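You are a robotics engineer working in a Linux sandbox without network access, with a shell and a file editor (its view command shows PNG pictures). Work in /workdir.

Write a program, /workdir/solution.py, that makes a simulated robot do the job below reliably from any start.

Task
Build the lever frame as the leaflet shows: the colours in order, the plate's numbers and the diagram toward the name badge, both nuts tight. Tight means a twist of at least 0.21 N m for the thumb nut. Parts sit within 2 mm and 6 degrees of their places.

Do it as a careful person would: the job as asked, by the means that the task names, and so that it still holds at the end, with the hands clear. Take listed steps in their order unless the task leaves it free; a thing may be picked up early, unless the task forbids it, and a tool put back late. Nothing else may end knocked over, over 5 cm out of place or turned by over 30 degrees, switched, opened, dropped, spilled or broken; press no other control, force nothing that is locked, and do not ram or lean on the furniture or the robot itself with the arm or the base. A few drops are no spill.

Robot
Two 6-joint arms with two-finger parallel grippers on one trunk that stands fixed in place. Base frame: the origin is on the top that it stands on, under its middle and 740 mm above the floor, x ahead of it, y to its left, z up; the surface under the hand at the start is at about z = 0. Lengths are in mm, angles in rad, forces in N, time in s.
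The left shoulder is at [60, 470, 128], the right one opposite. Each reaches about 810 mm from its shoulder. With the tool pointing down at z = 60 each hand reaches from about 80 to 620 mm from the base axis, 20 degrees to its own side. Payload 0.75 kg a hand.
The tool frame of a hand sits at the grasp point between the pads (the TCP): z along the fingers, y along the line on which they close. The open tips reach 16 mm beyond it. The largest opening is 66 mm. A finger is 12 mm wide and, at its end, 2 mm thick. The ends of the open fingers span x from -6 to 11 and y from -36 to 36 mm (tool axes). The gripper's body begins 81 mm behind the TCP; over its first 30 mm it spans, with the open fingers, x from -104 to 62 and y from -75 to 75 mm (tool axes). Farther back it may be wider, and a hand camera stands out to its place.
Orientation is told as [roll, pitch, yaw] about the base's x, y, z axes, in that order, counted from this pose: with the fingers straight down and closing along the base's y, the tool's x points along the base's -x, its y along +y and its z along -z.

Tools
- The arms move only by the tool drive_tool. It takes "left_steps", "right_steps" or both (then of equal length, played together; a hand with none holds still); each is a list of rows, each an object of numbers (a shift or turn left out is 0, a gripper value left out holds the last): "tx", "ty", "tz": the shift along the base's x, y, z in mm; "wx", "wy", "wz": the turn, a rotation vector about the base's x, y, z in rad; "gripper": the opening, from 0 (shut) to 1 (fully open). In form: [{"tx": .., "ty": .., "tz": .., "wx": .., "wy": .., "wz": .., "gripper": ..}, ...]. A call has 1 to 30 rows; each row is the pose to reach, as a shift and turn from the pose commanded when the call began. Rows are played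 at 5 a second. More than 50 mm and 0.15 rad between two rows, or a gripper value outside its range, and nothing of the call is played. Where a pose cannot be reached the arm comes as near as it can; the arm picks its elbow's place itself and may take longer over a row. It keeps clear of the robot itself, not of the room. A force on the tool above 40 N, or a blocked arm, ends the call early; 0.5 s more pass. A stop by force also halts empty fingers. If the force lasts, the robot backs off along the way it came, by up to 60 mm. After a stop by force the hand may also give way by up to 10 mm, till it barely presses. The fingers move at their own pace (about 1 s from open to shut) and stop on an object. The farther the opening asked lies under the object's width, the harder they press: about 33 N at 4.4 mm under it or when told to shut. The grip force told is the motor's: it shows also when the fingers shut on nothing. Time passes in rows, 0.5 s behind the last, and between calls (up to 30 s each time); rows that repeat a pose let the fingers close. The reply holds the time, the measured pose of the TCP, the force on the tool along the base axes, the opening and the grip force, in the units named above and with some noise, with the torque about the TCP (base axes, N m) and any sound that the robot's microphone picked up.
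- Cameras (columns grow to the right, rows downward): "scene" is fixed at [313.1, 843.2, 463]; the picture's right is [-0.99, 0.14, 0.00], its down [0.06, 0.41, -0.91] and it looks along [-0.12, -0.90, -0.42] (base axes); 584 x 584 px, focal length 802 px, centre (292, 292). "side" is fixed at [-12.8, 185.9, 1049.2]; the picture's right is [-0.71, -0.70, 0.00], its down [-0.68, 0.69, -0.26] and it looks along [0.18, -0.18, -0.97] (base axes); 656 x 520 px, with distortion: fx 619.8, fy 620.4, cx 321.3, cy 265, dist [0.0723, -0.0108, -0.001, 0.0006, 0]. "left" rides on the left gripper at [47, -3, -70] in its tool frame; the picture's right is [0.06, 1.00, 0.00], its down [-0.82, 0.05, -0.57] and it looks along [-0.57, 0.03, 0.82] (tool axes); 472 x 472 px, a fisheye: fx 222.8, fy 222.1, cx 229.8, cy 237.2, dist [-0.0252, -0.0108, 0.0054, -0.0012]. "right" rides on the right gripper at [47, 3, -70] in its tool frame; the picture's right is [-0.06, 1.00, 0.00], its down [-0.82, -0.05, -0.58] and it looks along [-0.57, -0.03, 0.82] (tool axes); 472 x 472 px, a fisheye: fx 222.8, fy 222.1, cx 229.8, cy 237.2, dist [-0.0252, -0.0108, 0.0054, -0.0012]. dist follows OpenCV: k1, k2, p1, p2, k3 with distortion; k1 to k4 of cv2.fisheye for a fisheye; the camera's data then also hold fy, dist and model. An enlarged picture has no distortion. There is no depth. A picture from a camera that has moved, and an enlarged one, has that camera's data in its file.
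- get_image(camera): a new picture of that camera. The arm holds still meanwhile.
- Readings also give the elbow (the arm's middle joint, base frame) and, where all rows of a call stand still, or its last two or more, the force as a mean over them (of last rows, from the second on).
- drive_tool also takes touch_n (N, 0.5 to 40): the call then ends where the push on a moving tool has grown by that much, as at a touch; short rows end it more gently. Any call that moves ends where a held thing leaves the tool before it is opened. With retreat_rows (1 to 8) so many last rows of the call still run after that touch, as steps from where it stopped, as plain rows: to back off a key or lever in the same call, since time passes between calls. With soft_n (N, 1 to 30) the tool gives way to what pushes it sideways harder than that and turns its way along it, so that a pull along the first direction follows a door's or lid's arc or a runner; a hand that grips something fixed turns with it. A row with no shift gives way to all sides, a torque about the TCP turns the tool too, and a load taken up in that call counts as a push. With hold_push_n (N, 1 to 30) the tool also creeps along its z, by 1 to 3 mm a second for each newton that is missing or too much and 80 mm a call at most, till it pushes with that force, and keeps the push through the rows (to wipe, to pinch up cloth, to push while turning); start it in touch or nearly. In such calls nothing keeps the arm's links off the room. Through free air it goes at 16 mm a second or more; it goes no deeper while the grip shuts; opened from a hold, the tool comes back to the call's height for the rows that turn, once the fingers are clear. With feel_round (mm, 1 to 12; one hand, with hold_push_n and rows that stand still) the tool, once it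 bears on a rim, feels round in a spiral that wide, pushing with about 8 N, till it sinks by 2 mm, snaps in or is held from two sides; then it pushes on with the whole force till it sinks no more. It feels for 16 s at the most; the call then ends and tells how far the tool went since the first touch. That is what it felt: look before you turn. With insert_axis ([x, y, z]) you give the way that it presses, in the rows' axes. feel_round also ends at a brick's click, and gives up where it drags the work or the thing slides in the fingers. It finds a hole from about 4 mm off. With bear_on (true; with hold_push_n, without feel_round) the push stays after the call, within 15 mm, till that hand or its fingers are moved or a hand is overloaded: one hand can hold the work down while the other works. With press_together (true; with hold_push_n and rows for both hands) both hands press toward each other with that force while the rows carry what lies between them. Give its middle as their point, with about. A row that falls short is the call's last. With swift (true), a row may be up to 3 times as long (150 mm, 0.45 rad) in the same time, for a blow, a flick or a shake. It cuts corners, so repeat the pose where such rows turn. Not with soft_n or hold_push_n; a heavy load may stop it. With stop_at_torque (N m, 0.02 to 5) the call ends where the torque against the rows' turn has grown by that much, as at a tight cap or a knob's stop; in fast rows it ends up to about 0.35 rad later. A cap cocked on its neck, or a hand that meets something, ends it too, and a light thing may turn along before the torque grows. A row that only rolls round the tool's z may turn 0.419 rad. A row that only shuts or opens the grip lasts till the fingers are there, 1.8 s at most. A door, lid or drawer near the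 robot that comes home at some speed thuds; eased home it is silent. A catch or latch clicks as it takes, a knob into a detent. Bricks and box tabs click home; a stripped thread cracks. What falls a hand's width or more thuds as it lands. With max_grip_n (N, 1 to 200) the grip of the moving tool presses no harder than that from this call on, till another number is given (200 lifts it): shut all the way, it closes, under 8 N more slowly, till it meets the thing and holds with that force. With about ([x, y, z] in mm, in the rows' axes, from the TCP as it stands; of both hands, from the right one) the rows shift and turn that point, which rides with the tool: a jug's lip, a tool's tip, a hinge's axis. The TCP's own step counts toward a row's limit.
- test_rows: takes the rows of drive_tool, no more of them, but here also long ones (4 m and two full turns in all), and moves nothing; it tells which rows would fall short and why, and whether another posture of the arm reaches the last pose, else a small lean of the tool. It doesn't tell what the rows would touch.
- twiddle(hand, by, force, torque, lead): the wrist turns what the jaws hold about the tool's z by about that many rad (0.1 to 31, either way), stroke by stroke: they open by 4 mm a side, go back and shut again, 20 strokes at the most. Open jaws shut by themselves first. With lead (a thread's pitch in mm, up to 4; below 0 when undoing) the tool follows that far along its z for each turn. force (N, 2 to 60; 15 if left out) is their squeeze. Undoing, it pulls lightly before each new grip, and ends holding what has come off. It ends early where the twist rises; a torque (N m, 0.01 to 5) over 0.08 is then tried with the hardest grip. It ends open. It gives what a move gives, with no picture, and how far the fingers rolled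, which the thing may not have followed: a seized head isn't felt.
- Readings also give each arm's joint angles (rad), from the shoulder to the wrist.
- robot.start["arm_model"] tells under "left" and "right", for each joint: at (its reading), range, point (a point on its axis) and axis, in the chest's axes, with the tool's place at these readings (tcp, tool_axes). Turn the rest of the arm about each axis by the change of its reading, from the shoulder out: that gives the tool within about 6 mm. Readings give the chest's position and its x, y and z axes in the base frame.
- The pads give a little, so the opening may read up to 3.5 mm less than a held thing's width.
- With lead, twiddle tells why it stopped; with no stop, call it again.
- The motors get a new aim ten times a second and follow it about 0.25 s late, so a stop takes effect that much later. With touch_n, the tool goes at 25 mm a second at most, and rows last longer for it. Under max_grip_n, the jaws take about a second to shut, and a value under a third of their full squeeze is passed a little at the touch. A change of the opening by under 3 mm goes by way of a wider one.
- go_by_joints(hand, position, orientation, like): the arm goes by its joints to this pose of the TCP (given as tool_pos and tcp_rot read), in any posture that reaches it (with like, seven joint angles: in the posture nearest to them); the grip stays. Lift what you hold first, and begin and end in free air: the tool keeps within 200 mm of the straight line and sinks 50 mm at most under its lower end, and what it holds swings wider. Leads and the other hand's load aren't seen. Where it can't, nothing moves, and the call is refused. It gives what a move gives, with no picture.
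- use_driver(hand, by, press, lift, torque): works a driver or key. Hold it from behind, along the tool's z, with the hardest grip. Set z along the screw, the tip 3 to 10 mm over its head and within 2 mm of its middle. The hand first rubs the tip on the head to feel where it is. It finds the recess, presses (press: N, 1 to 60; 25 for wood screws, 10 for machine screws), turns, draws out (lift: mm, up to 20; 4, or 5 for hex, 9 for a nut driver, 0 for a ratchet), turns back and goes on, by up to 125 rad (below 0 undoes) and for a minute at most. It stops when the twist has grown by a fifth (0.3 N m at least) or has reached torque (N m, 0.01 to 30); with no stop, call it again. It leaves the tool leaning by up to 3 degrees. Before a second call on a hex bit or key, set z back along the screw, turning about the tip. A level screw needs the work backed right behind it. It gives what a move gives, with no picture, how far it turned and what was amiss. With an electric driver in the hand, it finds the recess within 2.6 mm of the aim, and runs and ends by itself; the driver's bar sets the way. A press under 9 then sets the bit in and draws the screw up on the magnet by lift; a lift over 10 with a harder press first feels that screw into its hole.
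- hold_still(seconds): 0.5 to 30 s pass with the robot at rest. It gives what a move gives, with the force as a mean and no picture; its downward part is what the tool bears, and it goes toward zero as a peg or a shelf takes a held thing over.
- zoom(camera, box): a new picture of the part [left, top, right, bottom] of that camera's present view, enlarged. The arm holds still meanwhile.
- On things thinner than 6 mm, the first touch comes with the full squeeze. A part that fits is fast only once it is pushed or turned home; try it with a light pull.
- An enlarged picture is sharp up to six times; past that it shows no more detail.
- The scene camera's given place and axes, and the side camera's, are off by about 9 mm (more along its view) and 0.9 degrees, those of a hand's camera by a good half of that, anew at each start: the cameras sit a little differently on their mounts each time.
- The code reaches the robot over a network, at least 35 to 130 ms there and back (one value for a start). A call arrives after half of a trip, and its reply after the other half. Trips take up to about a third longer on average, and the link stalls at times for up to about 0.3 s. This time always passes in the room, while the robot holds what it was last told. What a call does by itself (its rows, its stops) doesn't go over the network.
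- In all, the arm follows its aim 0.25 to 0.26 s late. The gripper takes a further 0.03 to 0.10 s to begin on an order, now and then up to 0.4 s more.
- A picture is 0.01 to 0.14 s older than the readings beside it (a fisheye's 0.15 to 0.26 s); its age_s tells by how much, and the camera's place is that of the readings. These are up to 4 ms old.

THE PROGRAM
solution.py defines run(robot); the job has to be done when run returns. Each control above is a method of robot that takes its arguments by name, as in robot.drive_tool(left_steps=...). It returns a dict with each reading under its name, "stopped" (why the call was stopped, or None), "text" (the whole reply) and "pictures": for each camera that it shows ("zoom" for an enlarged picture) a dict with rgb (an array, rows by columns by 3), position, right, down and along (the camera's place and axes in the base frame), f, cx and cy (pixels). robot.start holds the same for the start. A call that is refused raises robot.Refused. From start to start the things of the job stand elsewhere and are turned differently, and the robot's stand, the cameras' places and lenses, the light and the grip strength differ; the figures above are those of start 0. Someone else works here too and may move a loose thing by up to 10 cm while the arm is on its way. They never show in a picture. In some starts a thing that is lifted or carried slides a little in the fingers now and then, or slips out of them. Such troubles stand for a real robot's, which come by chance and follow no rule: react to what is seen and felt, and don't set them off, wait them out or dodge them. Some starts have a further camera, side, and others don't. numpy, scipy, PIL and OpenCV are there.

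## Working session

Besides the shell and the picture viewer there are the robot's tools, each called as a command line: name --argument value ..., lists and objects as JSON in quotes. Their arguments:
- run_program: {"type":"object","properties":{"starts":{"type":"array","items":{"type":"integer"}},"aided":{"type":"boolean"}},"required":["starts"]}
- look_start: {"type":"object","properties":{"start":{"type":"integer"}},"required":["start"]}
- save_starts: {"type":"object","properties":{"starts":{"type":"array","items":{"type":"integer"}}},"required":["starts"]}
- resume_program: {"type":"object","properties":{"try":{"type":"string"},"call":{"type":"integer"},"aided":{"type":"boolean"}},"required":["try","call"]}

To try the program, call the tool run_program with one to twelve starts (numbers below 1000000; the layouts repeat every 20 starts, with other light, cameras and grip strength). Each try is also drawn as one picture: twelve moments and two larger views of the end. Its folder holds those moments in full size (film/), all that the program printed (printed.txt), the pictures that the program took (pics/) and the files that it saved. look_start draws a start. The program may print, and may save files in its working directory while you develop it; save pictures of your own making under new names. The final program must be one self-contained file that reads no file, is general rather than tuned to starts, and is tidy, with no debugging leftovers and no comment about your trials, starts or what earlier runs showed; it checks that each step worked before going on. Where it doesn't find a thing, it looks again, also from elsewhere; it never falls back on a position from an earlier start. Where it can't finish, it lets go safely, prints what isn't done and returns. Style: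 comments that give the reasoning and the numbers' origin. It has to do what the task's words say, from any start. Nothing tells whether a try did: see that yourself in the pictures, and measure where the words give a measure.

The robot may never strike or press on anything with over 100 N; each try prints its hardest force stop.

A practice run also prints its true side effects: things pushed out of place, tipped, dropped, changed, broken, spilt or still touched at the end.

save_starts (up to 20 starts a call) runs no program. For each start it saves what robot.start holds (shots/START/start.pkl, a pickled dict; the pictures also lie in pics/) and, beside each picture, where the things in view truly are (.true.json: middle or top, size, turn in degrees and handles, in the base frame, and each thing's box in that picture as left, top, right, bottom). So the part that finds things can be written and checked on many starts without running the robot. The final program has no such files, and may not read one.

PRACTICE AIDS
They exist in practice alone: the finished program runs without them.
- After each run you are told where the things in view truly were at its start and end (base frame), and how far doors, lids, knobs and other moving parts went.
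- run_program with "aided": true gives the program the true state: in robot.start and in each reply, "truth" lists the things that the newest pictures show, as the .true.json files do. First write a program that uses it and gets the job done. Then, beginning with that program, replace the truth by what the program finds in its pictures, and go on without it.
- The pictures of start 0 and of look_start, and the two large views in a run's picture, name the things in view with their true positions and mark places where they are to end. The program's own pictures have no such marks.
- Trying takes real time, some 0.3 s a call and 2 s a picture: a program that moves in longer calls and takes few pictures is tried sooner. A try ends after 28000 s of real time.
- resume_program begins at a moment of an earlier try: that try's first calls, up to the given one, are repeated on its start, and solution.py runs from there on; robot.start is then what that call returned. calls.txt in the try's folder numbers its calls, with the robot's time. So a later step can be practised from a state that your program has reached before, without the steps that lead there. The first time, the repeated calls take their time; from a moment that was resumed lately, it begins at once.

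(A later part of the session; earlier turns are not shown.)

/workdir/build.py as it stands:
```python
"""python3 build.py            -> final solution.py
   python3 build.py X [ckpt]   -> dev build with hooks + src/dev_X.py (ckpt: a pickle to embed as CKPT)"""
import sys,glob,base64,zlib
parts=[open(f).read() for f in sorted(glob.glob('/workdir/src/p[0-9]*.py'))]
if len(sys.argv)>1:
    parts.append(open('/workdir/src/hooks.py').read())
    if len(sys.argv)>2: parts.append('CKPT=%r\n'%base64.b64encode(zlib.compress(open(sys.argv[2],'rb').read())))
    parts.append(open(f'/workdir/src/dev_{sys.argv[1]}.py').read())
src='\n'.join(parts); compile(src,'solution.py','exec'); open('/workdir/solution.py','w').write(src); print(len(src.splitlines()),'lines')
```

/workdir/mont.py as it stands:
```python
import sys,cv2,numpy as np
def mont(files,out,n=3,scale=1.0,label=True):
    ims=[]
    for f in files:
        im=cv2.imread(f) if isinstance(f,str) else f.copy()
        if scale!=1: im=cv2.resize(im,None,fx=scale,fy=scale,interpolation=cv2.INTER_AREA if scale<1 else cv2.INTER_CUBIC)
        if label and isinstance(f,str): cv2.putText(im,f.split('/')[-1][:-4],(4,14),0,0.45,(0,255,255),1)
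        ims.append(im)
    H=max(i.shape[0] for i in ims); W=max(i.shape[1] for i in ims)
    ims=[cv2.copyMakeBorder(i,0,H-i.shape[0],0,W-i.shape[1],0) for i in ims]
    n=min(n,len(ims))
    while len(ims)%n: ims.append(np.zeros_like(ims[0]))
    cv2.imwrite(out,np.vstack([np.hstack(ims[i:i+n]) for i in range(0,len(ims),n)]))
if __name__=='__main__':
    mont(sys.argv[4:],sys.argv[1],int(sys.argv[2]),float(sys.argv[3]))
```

View /workdir/v/a.png

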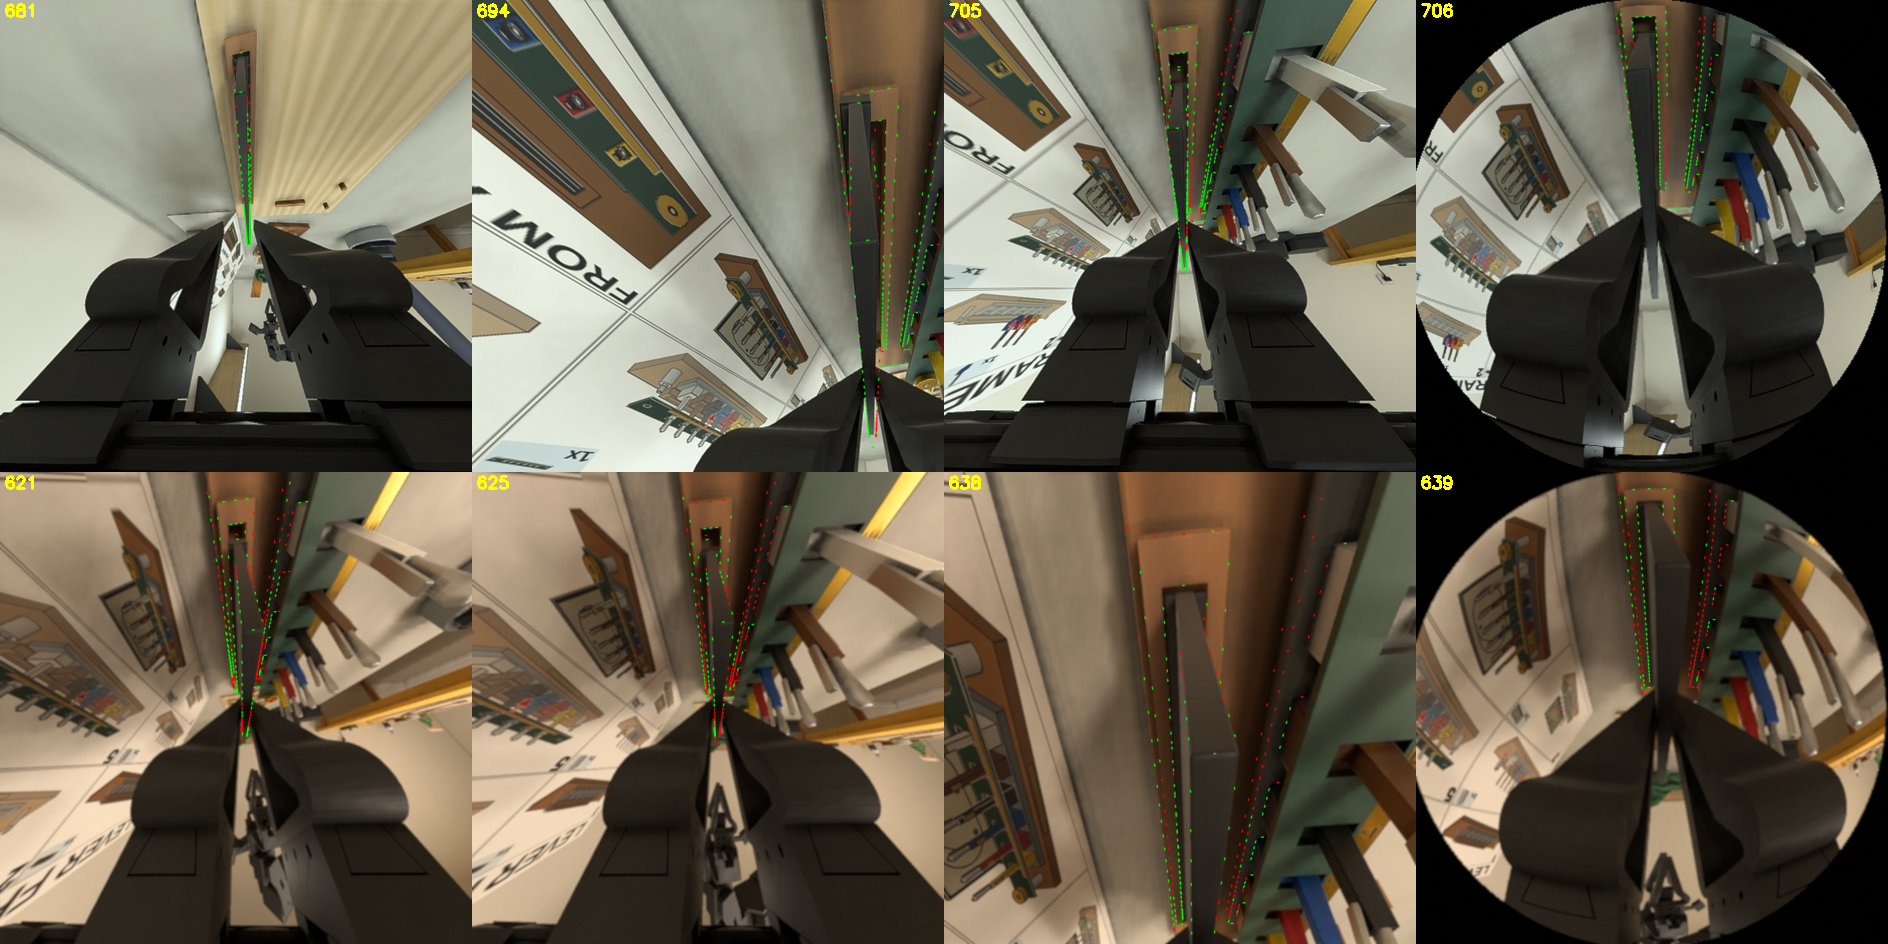

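```bash
cd /workdir && wc -l src/*.py build.py dev.py && cat src/p1_geom.py
```

```text
   41 src/dev_a.py
    2 src/dev_b.py
   43 src/dev_c.py
   29 src/dev_close.py
   37 src/dev_lever.py
   14 src/dev_settle.py
   11 src/dev_small.py
   18 src/dev_survey.py
   89 src/hooks.py
  346 src/p1_geom.py
  213 src/p2_vision.py
  268 src/p3_arm.py
  332 src/p4_job.py
  170 src/p5_steps.py
    9 build.py
   65 dev.py
 1687 total
import functools

import cv2
import numpy as np
from scipy.optimize import least_squares, linear_sum_assignment
from scipy.sparse.csgraph import dijkstra

# ----------------------------------------------------------------------------------------------
# Poses (4 x 4 matrices, mm)
# ----------------------------------------------------------------------------------------------


def unit(v):
    return v / np.linalg.norm(v, axis=-1, keepdims=True)


def pose(shift=(0, 0, 0), turn=(0, 0, 0)):
    """A turn (rotation vector) followed by a shift."""
    m = np.eye(4)
    m[:3, :3] = cv2.Rodrigues(np.array(turn, float))[0]
    m[:3, 3] = shift
    return m


def standing(x, y, z, yaw=0.0):
    return pose((x, y, z), (0, 0, yaw))


def inverse(m):
    out = np.eye(4)
    out[:3, :3] = m[:3, :3].T
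    out[:3, 3] = -m[:3, :3].T @ m[:3, 3]
    return out


def apply(m, points):
    return np.asarray(points, float) @ m[:3, :3].T + m[:3, 3]


def turn_of(m):
    r = m[:3, :3]
    axis = np.array([r[2, 1] - r[1, 2], r[0, 2] - r[2, 0], r[1, 0] - r[0, 1]]) / 2
    sine, cosine = np.linalg.norm(axis), (np.trace(r) - 1) / 2
    if cosine < -0.99:
        return cv2.Rodrigues(np.ascontiguousarray(r))[0].ravel()
    return axis * np.arctan2(sine, cosine) / sine if sine > 1e-12 else axis


def difference(a, b):
    """The shift and the turn, in outer axes, that lead from pose b to pose a."""
    return np.r_[a[:3, 3] - b[:3, 3], turn_of(a @ inverse(b))]


def moved(m, step):
    """The inverse of difference: pose m shifted, and turned about its own origin."""
    out = pose(turn=step[3:]) @ m
    out[:3, 3] = m[:3, 3] + step[:3]
    return out


def raised(m, height):
    return pose((0, 0, height)) @ m


def yaw_of(m):
    return np.arctan2(m[1, 0], m[0, 0])


def tilt_of(m):
    return np.arccos(np.clip(m[2, 2], -1, 1))


def wrap(angle, period=2 * np.pi):
    return (angle + period / 2) % period - period / 2


def from_axes(x, y, z, origin):
    u, _, v = np.linalg.svd(np.array([x, y, z], float).T)
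    m = pose(origin)
    m[:3, :3] = u @ v
    return m


# ----------------------------------------------------------------------------------------------
# Shapes: the edges that a camera sees of a thing, and the solids that hide what lies behind it
# ----------------------------------------------------------------------------------------------

class Shape:
    def __init__(self, spacing):
        self.spacing = spacing                 # mm between two samples on an edge
        self.points = np.zeros((0, 3))
        self.tangents = np.zeros((0, 3))
        self.tubes = []                        # round bodies, whose outline depends on the view
        self.solids = np.zeros((0, 6, 4))      # six planes each; inside, n . p + d < 0
        self.hull = np.zeros((0, 3))           # points on the solids' edges, to measure clearance

    def add(self, points, tangents):
        self.points = np.vstack([self.points, points])
        self.tangents = np.vstack([self.tangents, tangents])

    def edge(self, a, b, sparse=1):
        a, b = np.array(a, float), np.array(b, float)
        length = np.linalg.norm(b - a)
        n = max(1, round(length / self.spacing / sparse))
        end = min(0.2, 1.0 / length)           # corners are blurred, so samples keep off them
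        t = end + (1 - 2 * end) * (np.arange(n) + 0.5) / n
        self.add(a + t[:, None] * (b - a), np.tile((b - a) / length, (n, 1)))

    def rectangle(self, x, y, z, sparse=1):
        for i in (0, 1):
            self.edge((x[0], y[i], z), (x[1], y[i], z), sparse)
            self.edge((x[i], y[0], z), (x[i], y[1], z), sparse)

    def posts(self, x, y, z):
        for a in x:
            for b in y:
                self.edge((a, b, z[0]), (a, b, z[1]))

    def solid(self, x, y, z, x_top=None, y_top=None):
        """A box, or a tapering one if its far end spans x_top and y_top."""
        planes = [(0, 0, -1, z[0]), (0, 0, 1, -z[1])]
        for axis, low, high in ((0, x, x_top or x), (1, y, y_top or y)):
            for i, sign in ((0, -1), (1, 1)):
                slope = (high[i] - low[i]) / (z[1] - z[0])
                plane = np.array([0, 0, -slope, slope * z[0] - low[i]])
                plane[axis] = 1
                planes.append(sign * plane / np.hypot(1, slope))
        self.solids = np.concatenate([self.solids, [planes]])
        ends = ((x, y, z[0]), (x_top or x, y_top or y, z[1]))
        ends = np.array([[(u[i], v[j], w) for i, j in ((0, 0), (0, 1), (1, 1), (1, 0))] for u, v, w in ends])
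        for a, b in zip(np.vstack([*ends, ends[0]]), np.vstack([*np.roll(ends, 1, 1), ends[1]])):
            self.hull = np.vstack([self.hull, np.linspace(a, b, 2 + int(np.linalg.norm(b - a) / 15))])
        self.hull = np.unique(self.hull.round(3), axis=0)

    def box(self, x, y, z, foot=True, sparse=1):
        self.rectangle(x, y, z[1], sparse)
        self.posts(x, y, z)
        if foot:
            self.rectangle(x, y, z[0], sparse)
        self.solid(x, y, z)

    def ring(self, x, y, z, radius):
        n = max(12, round(2 * np.pi * radius / self.spacing))
        a = np.arange(n) * 2 * np.pi / n
        out = np.c_[np.cos(a), np.sin(a), 0 * a]
        self.add([x, y, z] + radius * out, np.c_[-out[:, 1], out[:, 0], 0 * a])

    def round_solid(self, x, y, z, radius):
        """Squares with their corners on the circle stand in for a cylinder."""
        for a in np.arange(4) * np.pi / 8:
            square = Shape(1)
            side = (-0.707 * radius, 0.707 * radius)
            square.solid(side, side, z)
            self.solids = np.concatenate([self.solids, square.solids_at(standing(x, y, 0, a))])
            self.hull = np.vstack([self.hull, apply(standing(x, y, 0, a), square.hull)])

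    def tube(self, x, y, z, radius):
        self.tubes.append((x, y, z, radius))

    def solids_at(self, place):
        return self.solids @ inverse(place)

    def samples(self, eye):
        """Points on the edges and the edges' directions, for an eye at this place."""
        points, tangents = [self.points], [self.tangents]
        for x, y, z, radius in self.tubes:
            away = max(np.hypot(eye[0] - x, eye[1] - y), 1e-6)
            if away < 1.3 * radius:
                away = np.nan                  # seen end-on, a tube has no sides
            n = max(2, round((z[1] - z[0]) / self.spacing))
            heights = z[0] + (z[1] - z[0]) * (np.arange(n) + 0.5) / n
            for sign in (-1, 1):
                a = np.arctan2(eye[1] - y, eye[0] - x) + sign * np.arccos(radius / away)
                spot = np.tile([x + radius * np.cos(a), y + radius * np.sin(a)], (n, 1))
                points.append(np.c_[spot, heights])
                tangents.append(np.tile([0.0, 0.0, 1.0], (n, 1)))
        return np.vstack(points), np.vstack(tangents)


def hidden(eye, points, solids):
    """Which points lie behind a solid. Solids shrink by 0.15 mm so as not to hide their own edges."""
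    if not len(solids):
        return np.zeros(len(points), bool)
    start = (solids[..., :3] @ eye + solids[..., 3] + 0.15)[..., None]
    rate = solids[..., :3] @ (points - eye).T
    t = -start / np.where(np.abs(rate) < 1e-9, 1e-9, rate)
    enters = np.where(rate < 0, t, 0).max(1)
    leaves = np.where(rate >= 0, t, 1).min(1)
    return (enters < leaves).any(0)


def clearance(shape, place, other, other_place):
    """The gap between two shapes; below zero they cut into each other."""
    between = inverse(other_place) @ place
    gaps = []
    for points, body in ((apply(between, shape.hull), other), (apply(inverse(between), other.hull), shape)):
        # Only the points nearest to the box round the body can matter.
        out = np.maximum(body.hull.min(0) - points, points - body.hull.max(0)).max(1)
        near = points[out < 30]
        if not len(near):
            gaps.append(out.min())
        else:
            beyond = body.solids[..., :3] @ near.T + body.solids[..., 3:]
            gaps.append((np.linalg.norm(beyond.clip(0), axis=1) + beyond.max(1).clip(max=0)).min())
    return min(gaps)


def span(half, middle=0.0):
    return (middle - half, middle + half)


# The kit, measured in enlarged pictures. Every part has its origin under its middle, x along the
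# row of levers (from number 1 to number 6), y away from the name badge and z up.
SLAB_TOP, GRID_TOP, GROOVE_TOP, STUD_TOP = 18.0, 30.0, 32.0, 72.0
ROW_Y, GROOVE_Y, STUD_X = -18.0, 44.0, 122.0
SOCKET_X = [30.0 * (i - 2.5) for i in range(6)]
BLOCK_TOP, STEM_TOP, LEVER_TOP = 34.8, 93.0, 121.0
PILLAR_TOP, PLATE_TOP, NUT_TOP, DIAGRAM_TOP = 34.5, 5.0, 14.0, 108.0
BOARD_TOP, PLATE_REST = 6.0, 18.0


def base_shape():
    s = Shape(5)
    # The slab's edges are rounded, which takes 0.5 mm off its outline.
    s.box(span(144.4), span(59.5), (0, SLAB_TOP - 0.4), foot=False, sparse=2)
    s.rectangle(span(144.9), span(60), 0.3, sparse=2)
    x, y, inner, z = span(94), span(28, ROW_Y), span(22.3, ROW_Y), (SLAB_TOP - 1, GRID_TOP)
    s.rectangle(x, y, GRID_TOP)
    s.rectangle(x, y, SLAB_TOP, sparse=2)
    s.solid(x, (y[0], inner[0]), z)
    s.solid(x, (inner[1], y[1]), z)
    bars = [x[0]]
    for middle in SOCKET_X:
        s.rectangle(span(9.33, middle), inner, GRID_TOP)
        bars += span(9.33, middle)
    for bar in zip(bars[::2], bars[1::2] + [x[1]]):
        s.solid(bar, y, z)
    x, y, z = span(87.9), span(12, GROOVE_Y), (SLAB_TOP - 1, GROOVE_TOP)
    inner_x, inner_y = span(80.4), span(6.4, GROOVE_Y)
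    s.rectangle(x, y, GROOVE_TOP, sparse=1.5)
    s.rectangle(inner_x, inner_y, GROOVE_TOP)
    s.solid(x, (y[0], inner_y[0]), z)
    s.solid(x, (inner_y[1], y[1]), z)
    s.solid((x[0], inner_x[0]), y, z)
    s.solid((inner_x[1], x[1]), y, z)
    for x in (-STUD_X, STUD_X):
        s.tube(x, ROW_Y, (SLAB_TOP + 6, STUD_TOP - 2), 3.95)
        s.ring(x, ROW_Y, STUD_TOP - 0.1, 2.96)
        s.round_solid(x, ROW_Y, (SLAB_TOP, STUD_TOP - 1.5), 3.95)
    return s


def lever_shape():
    s = Shape(2)
    s.box(span(8.9), span(21.8), (0.5, BLOCK_TOP))
    low, high, z = (-8.0, 4.0), (-6.5, 2.5), (BLOCK_TOP, STEM_TOP)
    for x in span(2.95):
        for i in (0, 1):
            s.edge((x, low[i], z[0]), (x, high[i], z[1]), sparse=2)
    s.solid(span(2.95), low, z, y_top=high)
    s.tube(0, -2, (STEM_TOP + 6, LEVER_TOP - 6), 3.1)
    s.solid(span(2.3), (-4.3, 8), (STEM_TOP, LEVER_TOP))               # the handle and its catch
    return s


def pillar_shape():
    s = Shape(1.5)
    s.ring(0, 0, PILLAR_TOP - 0.3, 8.9)
    s.ring(0, 0, PILLAR_TOP - 0.3, 4.65)
    s.ring(0, 0, 0.3, 8.95)
    s.tube(0, 0, (2, PILLAR_TOP - 2), 8.95)
    s.round_solid(0, 0, (0.3, PILLAR_TOP - 0.3), 8.9)
    return s


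def plate_shape():
    s = Shape(4)
    s.box(span(135.85), span(24.8), (0, PLATE_TOP), sparse=2)
    for x in SOCKET_X:
        s.rectangle(span(5.15, x), span(11.95), PLATE_TOP)
    for x in (-STUD_X, STUD_X):
        s.ring(x, 0, PLATE_TOP, 4.75)
    s.rectangle(span(95), (-24, -14), PLATE_TOP + 0.5, sparse=2)        # the strip of numbers
    return s


def nut_shape():
    """Twelve flats, 29 mm across, two of them facing along y; under them is a narrow collar."""
    s = Shape(2)
    for a in (np.arange(12) + 0.5) * np.pi / 6:
        for z in (4.5, NUT_TOP - 0.3):
            s.edge(*[(15 * np.cos(b), 15 * np.sin(b), z) for b in (a, a + np.pi / 6)])
    s.ring(0, 0, NUT_TOP - 0.3, 4.35)
    s.round_solid(0, 0, (4.5, NUT_TOP - 0.3), 14.5)
    return s


def diagram_shape():
    """A thin panel on a thicker foot, with a light card on its face."""
    s = Shape(5)
    s.box(span(79.2), span(2.45), (16, DIAGRAM_TOP), foot=False)
    s.box(span(79.9), span(5.9), (0, 16), sparse=2)
    for x in span(75):
        s.edge((x, -2.5, 18.6), (x, -2.5, 104))
    for z in (18.6, 104):
        s.edge((-75, -2.5, z), (75, -2.5, z))
    return s


def leaflet_shape():
    """In the robot's axes: it leans back behind the work, and is only ever in the way."""
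    s = Shape(5)
    s.solid((390, 600), (-180, 280), (0, 266), x_top=(582, 600))
    return s


def fingers_shape(gap):
    """In tool axes. The tips are 10 mm wide, lie 3.7 mm toward the camera and meet first."""
    s = Shape(1.2)
    for sign in (-1, 1):
        def y(out):
            return sign * (gap / 2 + out)
        s.edge((8.8, y(0), 16), (-1.4, y(0), 16))
        s.edge((8.8, y(1.2), 16), (15.5, y(11.5), -14), sparse=1.3)
        s.edge((-1.4, y(0), 16), (-15.7, y(3.9), -24), sparse=1.8)
        # The solids are a little larger than the fingers, whose blurred rim misleads as well.
        s.solid((-22, 21), sorted((y(4), y(22))), (-34, 17), (-2, 9.4), sorted((y(-0.6), y(1.8))))
        s.solid((-32, 27), sorted((y(4), y(34))), (-90, -30))
    s.solid((-42, 28), span(80), (-120, -80))
    return s


@functools.cache
def hand_shape(gap):
    """The whole hand, as the fixed cameras show it: fingers, rail, fisheye and a second camera."""
    s = fingers_shape(gap)
    s.solid((30, 66), span(14), (-92, -62))
    s.solid((-108, -30), span(27), (-140, -93))
    s.solid(span(35), span(35), (-200, -120))
    return s


BASE, LEVER, PILLAR = base_shape(), lever_shape(), pillar_shape()
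PLATE, NUT, DIAGRAM, LEAFLET = plate_shape(), nut_shape(), diagram_shape(), leaflet_shape()
NOTHING = np.zeros((0, 6, 4))
```

```bash
cd /workdir && cat src/p2_vision.py
```

```text
# ----------------------------------------------------------------------------------------------
# Seeing: a shape is laid over a picture and moved till its edges lie on the picture's edges
# ----------------------------------------------------------------------------------------------

DIRECTIONS = 8          # edges are sorted by their direction, in steps of 22.5 degrees
FAINTEST_EDGE = 5.0     # grey levels per pixel; the cameras' grain stays under it once smoothed


def lens_pixels(lens, points):
    """Column and row of points given in camera axes."""
    centre = np.array([lens["cx"], lens["cy"]])
    if lens.get("model") != "fisheye":
        return points[..., :2] / np.maximum(points[..., 2:], 1e-3) * lens["f"] + centre
    out = np.linalg.norm(points[..., :2], axis=-1, keepdims=True)
    angle = np.arctan2(out, points[..., 2:])
    bent = angle * (1 + sum(k * angle ** (2 * i + 2) for i, k in enumerate(lens["dist"])))
    return points[..., :2] * bent / np.maximum(out, 1e-9) * [lens["f"], lens["fy"]] + centre


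class View:
    """One picture, the camera's pose, and the solids (the fingers) that are in its way."""

    def __init__(self, picture, camera, blockers=NOTHING):
        self.lens, self.camera, self.blockers = picture, camera, blockers
        self.image = cv2.GaussianBlur(picture["rgb"].astype(np.float32), (0, 0), 0.7)
        self.size = np.array(self.image.shape[1::-1])
        self.distances = None

    def pixels(self, points):
        return lens_pixels(self.lens, apply(inverse(self.camera), points))

    def shows(self, points, pixels):
        inside = ((pixels > 4) & (pixels < self.size - 5)).all(-1)
        if self.lens.get("model") == "fisheye":
            inside &= np.linalg.norm(pixels - self.size / 2, axis=-1) < self.size[0] / 2 - 10
        return inside & ((points - self.camera[:3, 3]) @ self.camera[:3, 2] > 5)

    def colours(self, pixels):
        where = pixels.astype(np.float32).reshape(-1, *pixels.shape[-2:])
        found = cv2.remap(self.image, where, None, cv2.INTER_CUBIC, borderMode=cv2.BORDER_REPLICATE)
        return found.reshape(*pixels.shape[:-1], 3)

    def edge_distance(self, pixels, normals):
        """How far each pixel lies from the nearest edge that runs the same way."""
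        if self.distances is None:
            gx = cv2.Sobel(self.image, cv2.CV_32F, 1, 0)
            gy = cv2.Sobel(self.image, cv2.CV_32F, 0, 1)
            channel = (gx ** 2 + gy ** 2).argmax(2)[..., None]
            gx, gy = (np.take_along_axis(g, channel, 2)[..., 0] for g in (gx, gy))
            edges = cv2.Canny(gx.astype(np.int16), gy.astype(np.int16), 5 * FAINTEST_EDGE,
                              8 * FAINTEST_EDGE, L2gradient=True) > 0
            angle, step = np.arctan2(gy, gx), np.pi / DIRECTIONS
            self.distances = np.array([cv2.distanceTransform(
                np.uint8(~(edges & (np.abs(wrap(angle - i * step, np.pi)) < 0.9 * step))),
                cv2.DIST_L2, 3) for i in range(DIRECTIONS)])
        sort = np.round(np.arctan2(normals[:, 1], normals[:, 0]) / np.pi * DIRECTIONS).astype(int)
        at = np.clip(pixels + 0.5, 0, self.size - 1).astype(int)
        return self.distances[sort % DIRECTIONS, at[..., 1], at[..., 0]]

    def edge_offsets(self, pixels, normals, reach):
        """For each pixel, the signed way along its normal to the likeliest edge (NaN: none)."""
        way = np.arange(-reach - 1, reach + 1.01, 0.5)
        line = pixels[:, None] + way[:, None] * normals[:, None]
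        side = 1.5 * normals[:, None, ::-1] * [1, -1]
        profile = (self.colours(line - side) + self.colours(line) + self.colours(line + side)) / 3
        slope = np.linalg.norm(profile[:, 2:] - profile[:, :-2], axis=2)
        before, here, after, way = slope[:, :-2], slope[:, 1:-1], slope[:, 2:], way[2:-2]
        peak = (here >= before) & (here > after) & (here > FAINTEST_EDGE)
        worth = np.where(peak, np.sqrt(here) * np.exp(-(way / reach) ** 2), 0)
        best = np.arange(len(pixels)), worth.argmax(1)
        bend = np.minimum(before[best] - 2 * here[best] + after[best], -1e-6)
        offsets = way[best[1]] + 0.25 * (before[best] - after[best]) / bend
        return np.where(worth[best] > 0, offsets, np.nan)


class Outline:
    """The visible edge samples of a shape in one view, and how they move with the shape."""

    def __init__(self, view, shape, place, blockers, pivot=(0, 0, 0), chosen=None):
        points, tangents = shape.samples(apply(inverse(place), view.camera[:3, 3]))
        if chosen is None:
            chosen = np.flatnonzero(np.isfinite(points[:, 0]))
            world = apply(place, points[chosen])
            shown = view.shows(world, view.pixels(world))
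            solids = np.concatenate([shape.solids_at(place), blockers, view.blockers])
            chosen = chosen[shown][~hidden(view.camera[:3, 3], world[shown], solids)]
        self.chosen = chosen = chosen[np.isfinite(points[chosen, 0])]
        points, tangents = points[chosen], tangents[chosen]
        nudged = points + 0.1 * np.vstack([np.zeros(3), np.eye(3)])[:, None]
        pixels = view.pixels(apply(place, nudged))
        self.pixels = pixels[0]
        shift = np.moveaxis(pixels[1:] - pixels[0], 0, 2) / 0.1        # pixels per mm, n x 2 x 3
        self.motion = np.concatenate([shift, np.cross((points - pivot)[:, None], shift)], 2)
        along = np.einsum("nij,nj->ni", shift, tangents)
        length = np.maximum(np.linalg.norm(along, axis=1), 1e-9)
        self.normals = along[:, ::-1] * [1, -1] / length[:, None]
        # An edge seen end-on piles its samples on a few pixels; they count for that much less.
        self.weights = np.minimum(length / np.linalg.norm(shift, axis=(1, 2)) * 1.41, 1) ** 2

    def misfit(self, view, steps, cap, most=120):
        """Mean distance from the picture's edges (0 to 1) after each of these steps."""
        some = slice(None, None, len(self.pixels) // most + 1)
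        pixels = self.pixels[some] + np.einsum("nij,kj->kni", self.motion[some], steps, optimize=True)
        far = np.minimum(view.edge_distance(pixels, self.normals[some]), cap) / cap
        return far @ self.weights[some] / self.weights[some].sum()


class Fit:
    def __init__(self, place, support=0.0, count=0.0, information=None):
        self.pose = place
        self.support = support          # share of the visible outline that lies on edges
        self.count = count              # samples that do
        self.information = information  # inverse covariance of shift and turn, in the part's axes
        self.evidence = 2 * count - count / support if support else -np.inf     # these, less the others


def stepped(place, step, pivot):
    """place, shifted along its own axes and turned about its own point pivot."""
    return place @ pose(np.add(pivot, step[:3]), step[3:]) @ pose(np.negative(pivot))


def refine(views, shape, guess, spread, blockers, pivot, step, reaches):
    """Gauss-Newton on the edges' offsets, looking less and less far for each sample's edge."""
    chosen = [None] * len(views)
    for k, reach in enumerate(reaches):
        place = stepped(guess, step, pivot)
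        outlines = [Outline(view, shape, place, blockers, pivot, None if k % 3 == 0 else seen)
                    for view, seen in zip(views, chosen)]
        chosen = [outline.chosen for outline in outlines]
        used = [(v, o) for v, o in zip(views, outlines) if len(o.pixels)]
        if sum(o.weights.sum() for o in outlines) < 8:
            return Fit(guess), step
        offsets = np.concatenate([v.edge_offsets(o.pixels, o.normals, reach) for v, o in used])
        rates = np.vstack([np.einsum("ni,nij->nj", o.normals, o.motion) for _, o in used])
        shares = np.concatenate([o.weights for _, o in used])
        found = np.isfinite(offsets)
        offsets = np.where(found, offsets, 0)
        # Neighbouring samples err alike, so all of them together count as 40, each good to 0.4 px.
        trust = min(1, 40 / shares.sum()) / max(0.4, reach / 5) ** 2
        change = np.zeros(6)
        for _ in range(4):
            left = offsets - rates @ change
            weights = trust * shares * found / (1 + (left / (0.25 * reach)) ** 2)
            information = rates.T * weights @ rates
            change = np.linalg.solve(information + np.diag(spread ** -2),
                                     rates.T @ (weights * offsets) - step / spread ** 2)
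        step = step + change
    count = shares @ (found * np.exp(-((offsets - rates @ change) / 1.2) ** 2))
    return Fit(stepped(guess, step, pivot), count / shares.sum(), count, information), step


def fit(views, shape, guess, spread, blockers=NOTHING, pivot=(0, 0, 0), starts=4):
    """The shape's pose near guess. spread: how far off guess may be (mm and rad, its own axes)."""
    spread = np.array(spread, float)
    outlines = [(v, Outline(v, shape, guess, blockers, pivot)) for v in views]
    outlines = [(v, o) for v, o in outlines if o.weights.sum() >= 4]
    if not outlines:
        return Fit(guess)
    motion = np.concatenate([o.motion for _, o in outlines])
    apart = np.einsum("nij,nik->jk", motion, motion) / len(motion)    # mean square pixels a step

    def misfit(steps, cap):
        unlikely = 0.004 * ((steps / spread) ** 2).sum(1)
        return np.mean([o.misfit(v, steps, cap) for v, o in outlines], 0) + unlikely

    # Parallel edges make for many false fits: try poses at random, and follow the best few.
    chance = np.random.default_rng(0)
    steps = np.vstack([np.zeros(6), chance.normal(size=(1500, 6)) * spread * 1.2])
    cap = np.clip(np.sqrt(np.diag(apart) @ spread ** 2) / 2, 3, 8)
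    for scale in (0.35, 0.15):
        best = steps[np.argsort(misfit(steps, cap))[:30]]
        steps = np.vstack([best, np.repeat(best, 25, 0) + chance.normal(size=(750, 6)) * spread * scale])
        cap = max(3, cap * 0.7)
    steps, fits = steps[np.argsort(misfit(steps, cap))[:300]], []
    while len(steps) and len(fits) < starts:
        found, step = refine(views, shape, guess, spread, blockers, pivot, steps[0],
                             (5, 4, 3, 2.5, 2, 2))
        fits.append((found.support - 0.002 * ((step / spread) ** 2).sum(), found))
        for tried in (steps[0], step):
            steps = steps[np.einsum("kj,jl,kl->k", steps - tried, apart, steps - tried) > 2.0 ** 2]
    return max(fits, key=lambda pair: pair[0])[1]


def search(view, shape, rests, middle, half, yaws, blockers=NOTHING, most=8):
    """Likely poses of the shape anywhere in a rectangle of the table, best first.

    rests: its poses on the spot (how it lies, how high) before it is turned by one of yaws."""
    tile = 50.0                                # over this width a shape's look hardly changes
    scale = np.linalg.norm(view.camera[:3, 3] - [*middle, 0]) / view.lens["f"]      # mm a pixel
    line = np.arange(-tile / 2, tile / 2, max(2.0 * scale, 1.2))
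    grid = np.array([(x, y, 0) for x in line for y in line])
    counts = np.ceil(np.array(half) * 2 / tile).astype(int)
    spots = [middle + (np.array(index) - (counts - 1) / 2) * tile for index in np.ndindex(*counts)]
    found = []
    for spot in spots:
        for yaw in yaws:
            for rest in rests:
                place = standing(*spot, 0, yaw) @ rest
                outline = Outline(view, shape, place, blockers)
                if outline.weights.sum() < 0.15 * len(shape.points):
                    continue
                misfit = outline.misfit(view, np.c_[grid @ place[:3, :3], 0 * grid], 4, most=90)
                found.append((misfit.min(), pose(grid[misfit.argmin()]) @ place))
    poses = []
    for _, place in sorted(found, key=lambda pair: pair[0]):
        gaps = [difference(place, other) for other in poses]
        if all(np.linalg.norm(d[:3]) > 8 or np.linalg.norm(d[3:]) > 0.3 for d in gaps):
            poses.append(place)
            if len(poses) == most:
                break
    return poses
```

```bash
cd /workdir && cat src/p3_arm.py
```

```text
# ----------------------------------------------------------------------------------------------
# An arm: its readings are some degrees off and its joints stick, and this layer hides both
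# ----------------------------------------------------------------------------------------------

JOINTS = [0, 1, 3, 4, 5, 6]     # the readings list seven joints, but the third never moves
WIDEST = 66.0                   # the gripper's largest opening
TIPS = 16.0                     # how far the fingertips reach beyond the TCP
WRIST = 171.0                   # how far the wrist lies behind the TCP
LONGEST_REACH = 596.0           # from shoulder to wrist; at 606 the elbow is straight
POINTING_DOWN = np.diag([-1.0, 1.0, -1.0, 1.0])
# A joint stays this far (rad) behind its aim, whichever way it goes: measured by going to and fro.
# The shoulder's lag, and its droop under the arm's weight, grow with the reach; these are for 400 mm.
FRICTION_LAG = np.array([2.5, 11.5, 5.5, 1.5, 2.0, 1.0]) / 1000
DROOP = np.array([0, -35, 0, 0, 0, 0]) / 1000
# Roughly the mm that the fingertips go for one rad of each joint.
LEVERAGE = np.array([500, 500, 350, 190, 190, 50])


class Trouble(Exception):
    """A step did not work; the message says what was seen or felt."""


def hand_at(x, y, z, yaw=0.0):
    """Fingers down; at yaw 0 they close along y and the camera is on the robot's side."""
    return standing(x, y, z, yaw) @ POINTING_DOWN


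def roll_of(tool):
    """How far the hand is turned about the vertical, whatever its lean."""
    m = tool @ POINTING_DOWN
    return np.arctan2(m[1, 0] - m[0, 1], m[0, 0] + m[1, 1])


def line(a, b, pace, turn=0.11):
    """Hand poses from a (left out) to b, pace mm and turn rad apart at the most.

    The wrist's roll has an end, so the hand never turns through the yaw of 180 degrees."""
    rolls = roll_of(a), roll_of(b)
    a, b = (moved(m, (0, 0, 0, 0, 0, -roll)) for m, roll in zip((a, b), rolls))
    step, roll = difference(b, a), rolls[1] - rolls[0]
    angle = np.hypot(roll, np.linalg.norm(step[3:]))
    count = int(np.ceil(max(np.linalg.norm(step[:3]) / pace, angle / turn, 1)))
    return [moved(moved(a, step * t), (0, 0, 0, 0, 0, rolls[0] + roll * t))
            for t in np.arange(1, count + 1) / count]


def camera_of(picture):
    return from_axes(picture["right"], picture["down"], picture["along"], picture["position"])


class Arm:
    """All poses that go in and out are true ones, as far as offsets and mount are known."""

    def __init__(self, robot, side):
        self.robot, self.side = robot, side
        model, chest = robot.start["arm_model"][side], np.array(robot.start["chest position"])
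        self.home = np.array(model["at"])[JOINTS]
        self.points = np.array(model["point"])[JOINTS] + chest
        self.axes = unit(np.array(model["axis"])[JOINTS])
        self.limits = np.array(model["range"])[JOINTS]
        self.home_tool = from_axes(*model["tool_axes"], model["tcp"] + chest)
        self.offsets = np.zeros(6)      # true joint angles less read ones
        self.joints = self.home         # as read
        self.note(robot.hold_still(seconds=0.5))
        # The pose last commanded: the hand starts out told to point straight down, and sags from it.
        self.aim = hand_at(*self.read[:3, 3])
        if np.linalg.norm(difference(self.aim, self.read)) > 0.05:
            self.aim = self.read
        self.heading = np.zeros(6)      # the way each joint went last
        self.sag, self.drag = np.zeros(6), np.zeros(6)      # what is learned beyond droop and lag
        self.sag = self.solve(self.aim, self.joints) - self.joints - self.lead(self.joints)
        self.goal = self.joints         # where the last move was to end
        self.lens = robot.get_image(camera=side)["pictures"][side]
        self.told_mount = inverse(self.read) @ camera_of(self.lens)
        self.mount = self.told_mount    # the camera's true pose in tool axes

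    def forward(self, joints):
        """The tool's pose at these joint angles, and how it changes with each of them."""
        m, axes, points = np.eye(4), [], []
        for axis, point, angle in zip(self.axes, self.points, joints - self.home):
            axes.append(m[:3, :3] @ axis)
            points.append(apply(m, point))
            m = m @ pose(point, axis * angle) @ pose(-point)
        m = m @ self.home_tool
        return m, np.vstack([np.cross(axes, m[:3, 3] - points).T, np.transpose(axes)])

    def solve(self, target, joints):
        for _ in range(40):
            m, rates = self.forward(joints)
            step = np.linalg.lstsq(rates, difference(target, m), rcond=None)[0]
            size = np.abs(step).max()
            joints = joints + step * min(1, 0.3 / max(size, 1e-9))
            if size < 1e-4:
                return joints
        raise Trouble(f"the {self.side} arm cannot reach {np.round(target[:3, 3])}")

    def reaches(self, target):
        """Whether the hand gets there from its usual posture with every joint short of its end."""
        joints = self.home
        try:
            for step in line(self.home_tool, target, 400, 0.8):
                joints = self.solve(step, joints)
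        except Trouble:
            return False
        joints = joints - self.offsets
        inside = (joints > self.limits[:, 0] + 0.1) & (joints < self.limits[:, 1] - 0.1)
        wrist = apply(target, (0, 0, -WRIST))
        return inside.all() and np.linalg.norm(wrist - self.points[1]) < LONGEST_REACH

    def note(self, reply):
        roll, pitch, yaw = reply[self.side + "_tcp_rot"]
        self.read = (standing(*reply[self.side + "_tool_pos"], yaw) @ pose(turn=(0, pitch, 0))
                     @ pose(turn=(roll, 0, 0)) @ POINTING_DOWN)
        # The pose is told more finely than the joint angles, which only pick the posture.
        self.joints = self.solve(self.read, np.array(reply[self.side + "_joint angles"])[JOINTS])
        self.gap = reply[self.side + "_finger_gap"]
        self.torque = reply[self.side + "_ft_torque"][2]       # about the vertical

    @property
    def pose(self):
        return self.forward(self.joints + self.offsets)[0]

    def lead(self, joints):
        """How far each joint's aim must lie from these angles for it to come to rest on them."""
        reach = np.linalg.norm((apply(self.forward(joints)[0], (0, 0, -110)) - self.points[1])[:2]) / 400
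        lag = FRICTION_LAG * [1, reach, 1, 1, 1, 1] + self.drag
        return self.sag + DROOP * reach + lag * self.heading

    def play(self, aims, grip=None, squeeze=200):
        """Sets the fingers' opening, then sends the aims; a step too long for one row takes several."""
        path = [self.aim]
        for aim in aims:
            path += line(path[-1], aim, 48, 0.14)
        path = path[grip is None:]              # a first row that stands still waits for the fingers
        while path:
            some, path, options = path[:30], path[30:], {}
            rows = [dict(zip(("tx", "ty", "tz", "wx", "wy", "wz"), difference(aim, self.aim).tolist()))
                    for aim in some]
            if grip is not None:
                rows[0]["gripper"], options["max_grip_n"] = min(grip / WIDEST, 1.0), squeeze
            reply = self.robot.drive_tool(**{self.side + "_steps": rows}, **options)
            self.note(reply)
            self.aim, grip = some[-1], None
            behind = difference(self.aim, self.read)
            if reply["stopped"] or np.linalg.norm(behind[:3]) > 45 or np.linalg.norm(behind[3:]) > 0.25:
                self.lose_aim()
                raise Trouble(f"the {self.side} arm: {reply['stopped'] or 'it fell short'}")

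    def lose_aim(self):
        """After the robot has moved by itself its aim is not known; it lies near the reading."""
        self.aim, self.goal = self.read, self.joints
        self.heading = np.zeros(6)
        self.sag = self.sag - self.lead(self.joints)

    def move(self, *targets, pace=35, grip=None, touching=False, rest=1):
        """Straight lines through the targets, at pace mm a row.

        Each joint's aim leads by its friction lag. What lag is left at the end is learned, unless
        the hand is touching something: then it is the push (about 1 N a mm)."""
        joints, aims = (self.goal if touching else self.joints), []
        here = self.forward(joints + self.offsets)[0]
        for target in targets:
            steps = line(here, target, pace)
            for step in steps:
                before = joints
                joints = self.solve(step, joints + self.offsets) - self.offsets
                going = np.abs(joints - before) * LEVERAGE * len(steps) > 0.25
                self.heading = np.where(going, np.sign(joints - before), self.heading)
                aims.append(self.forward(joints + self.lead(joints))[0])
            if pace > 15 and target is not targets[-1]:
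                aims.append(aims[-1])           # at speed the arm would cut the corner
            here = target
        self.goal = joints
        self.play(aims + aims[-1:] * rest, grip)
        if touching:
            return
        missed = self.goal - self.joints        # part of it is chance, so only part is made up for
        if pace > 10:
            self.sag, self.drag = self.sag + 0.5 * missed, 0.5 * self.drag
        else:
            self.sag = self.sag + 0.4 * missed
            self.drag = np.clip(self.drag + 0.4 * missed * self.heading, -FRICTION_LAG, FRICTION_LAG)

    def settle(self, target, within=0.7, point=(0, 0, TIPS), height=1.5, turn=0.015, tries=8):
        """Corrects till this point of the tool is where target puts it: sideways, and in height."""
        for _ in range(tries):
            tool, rates = self.forward(self.joints + self.offsets)
            off = apply(target, point) - apply(tool, point)
            if np.abs(difference(target, tool)[3:]).max() > turn:
                self.move(target, pace=10)
            elif np.linalg.norm(off[:2]) > within or abs(off[2]) > height:
                # The wrist joints only move in jumps, so the big joints take up the rest; and the
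                # shoulder, which jumps too, is left alone if the others keep the height well enough.
                rates = rates[:3, :3] + np.cross(rates[3:, :3].T, tool[:3, :3] @ point).T
                change = np.zeros(6)
                change[[0, 2]] = np.linalg.lstsq(rates[:2, [0, 2]], off[:2], rcond=None)[0]
                if abs(off[2] - rates[2] @ change[:3]) > 0.8 * height:
                    change[:3] = np.linalg.solve(rates, off)
                self.move(self.forward(self.joints + self.offsets + change)[0], pace=10)
            else:
                return

    def twist(self, target, grip=None, squeeze=200):
        """Turns the hand on the spot, with no lead for friction: gripping again and again shakes
        the joints loose, and they would creep by all of the lead."""
        self.heading, aims = np.zeros(6), []
        for step in line(self.forward(self.goal + self.offsets)[0], target, 5, 0.135):
            self.goal = self.solve(step, self.goal + self.offsets) - self.offsets
            aims.append(self.forward(self.goal + self.lead(self.goal))[0])
        self.play(aims, grip, squeeze)

    def grip(self, opening):
        """Opens or shuts the fingers where they are."""
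        self.play([self.aim], opening)

    def look(self, points=None):
        """A view from the hand's camera: the whole picture, or enlarged to hold these points."""
        if points is None:
            picture = self.robot.get_image(camera=self.side)["pictures"][self.side]
        else:
            pixels = lens_pixels(self.lens, apply(inverse(self.pose @ self.mount), points))
            size = self.lens["rgb"].shape[0]
            low = np.clip(pixels.min(0) - 4, 0, size - 40)
            high = np.clip(pixels.max(0) + 4, low + 40, size)
            box = [int(edge) for edge in (*low, *high)]
            picture = self.robot.zoom(camera=self.side, box=box)["pictures"]["zoom"]
        # The arm creeps a little after a move; the camera's data say where it has got to.
        self.read = camera_of(picture) @ inverse(self.told_mount)
        self.joints = self.solve(self.read, self.joints)
        tool = self.pose
        return View(picture, tool @ self.mount, fingers_shape(self.gap).solids_at(tool))


def corners(place, x, y, z):
    return apply(place, [(a, b, c) for a in x for b in y for c in z])


def calibrate(arms, fingers, sightings):
    """Finds each arm's joint offsets and camera mount, and the base's pose, from what they saw.

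    fingers: for each arm, its fingers' fit in camera axes. sightings: (arm, its joints, the base's
    fit in camera axes). Returns the base's pose and the worst sighting's misfit, in sigmas."""
    # What to expect of the offsets (rad) and of the mount (mm, rad), from the robot's description.
    spread = np.tile([0.03, 0.01, 0.01, 0.05, 0.05, 0.05, 5, 5, 7, 0.007, 0.007, 0.007], len(arms))
    arm, joints, seen = sightings[0]
    first = arm.forward(joints + arm.offsets)[0] @ arm.mount @ seen.pose

    def take(x):
        for arm, own in zip(arms, (x[3:] * spread).reshape(-1, 12)):
            arm.offsets, arm.mount = own[:6], moved(arm.told_mount, own[6:])
        return standing(first[0, 3] + x[0], first[1, 3] + x[1], 0, yaw_of(first) + x[2] / 100)

    def misfit(seen, expected):
        # Beyond the picture's own error, the arm bends and the model errs by 0.3 mm and 0.1 degree.
        doubt = np.linalg.inv(seen.information + 1e-3 * np.eye(6)) + np.diag([0.3] * 3 + [0.0017] * 3) ** 2
        error = difference(inverse(seen.pose) @ expected, np.eye(4))
        return np.linalg.solve(np.linalg.cholesky(doubt), error)

    def misfits(x):
        base = take(x)
        of_base = [misfit(seen, inverse(arm.forward(joints + arm.offsets)[0] @ arm.mount) @ base)
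                   for arm, joints, seen in sightings]
        of_fingers = [misfit(seen, inverse(arm.mount)) for arm, seen in zip(arms, fingers)]
        return np.concatenate(of_base + of_fingers + [x[3:]])

    best = least_squares(misfits, np.zeros(3 + len(spread)), x_scale="jac", ftol=1e-4)
    return take(best.x), np.linalg.norm(best.fun[:6 * len(sightings)].reshape(-1, 6), axis=1).max()
```

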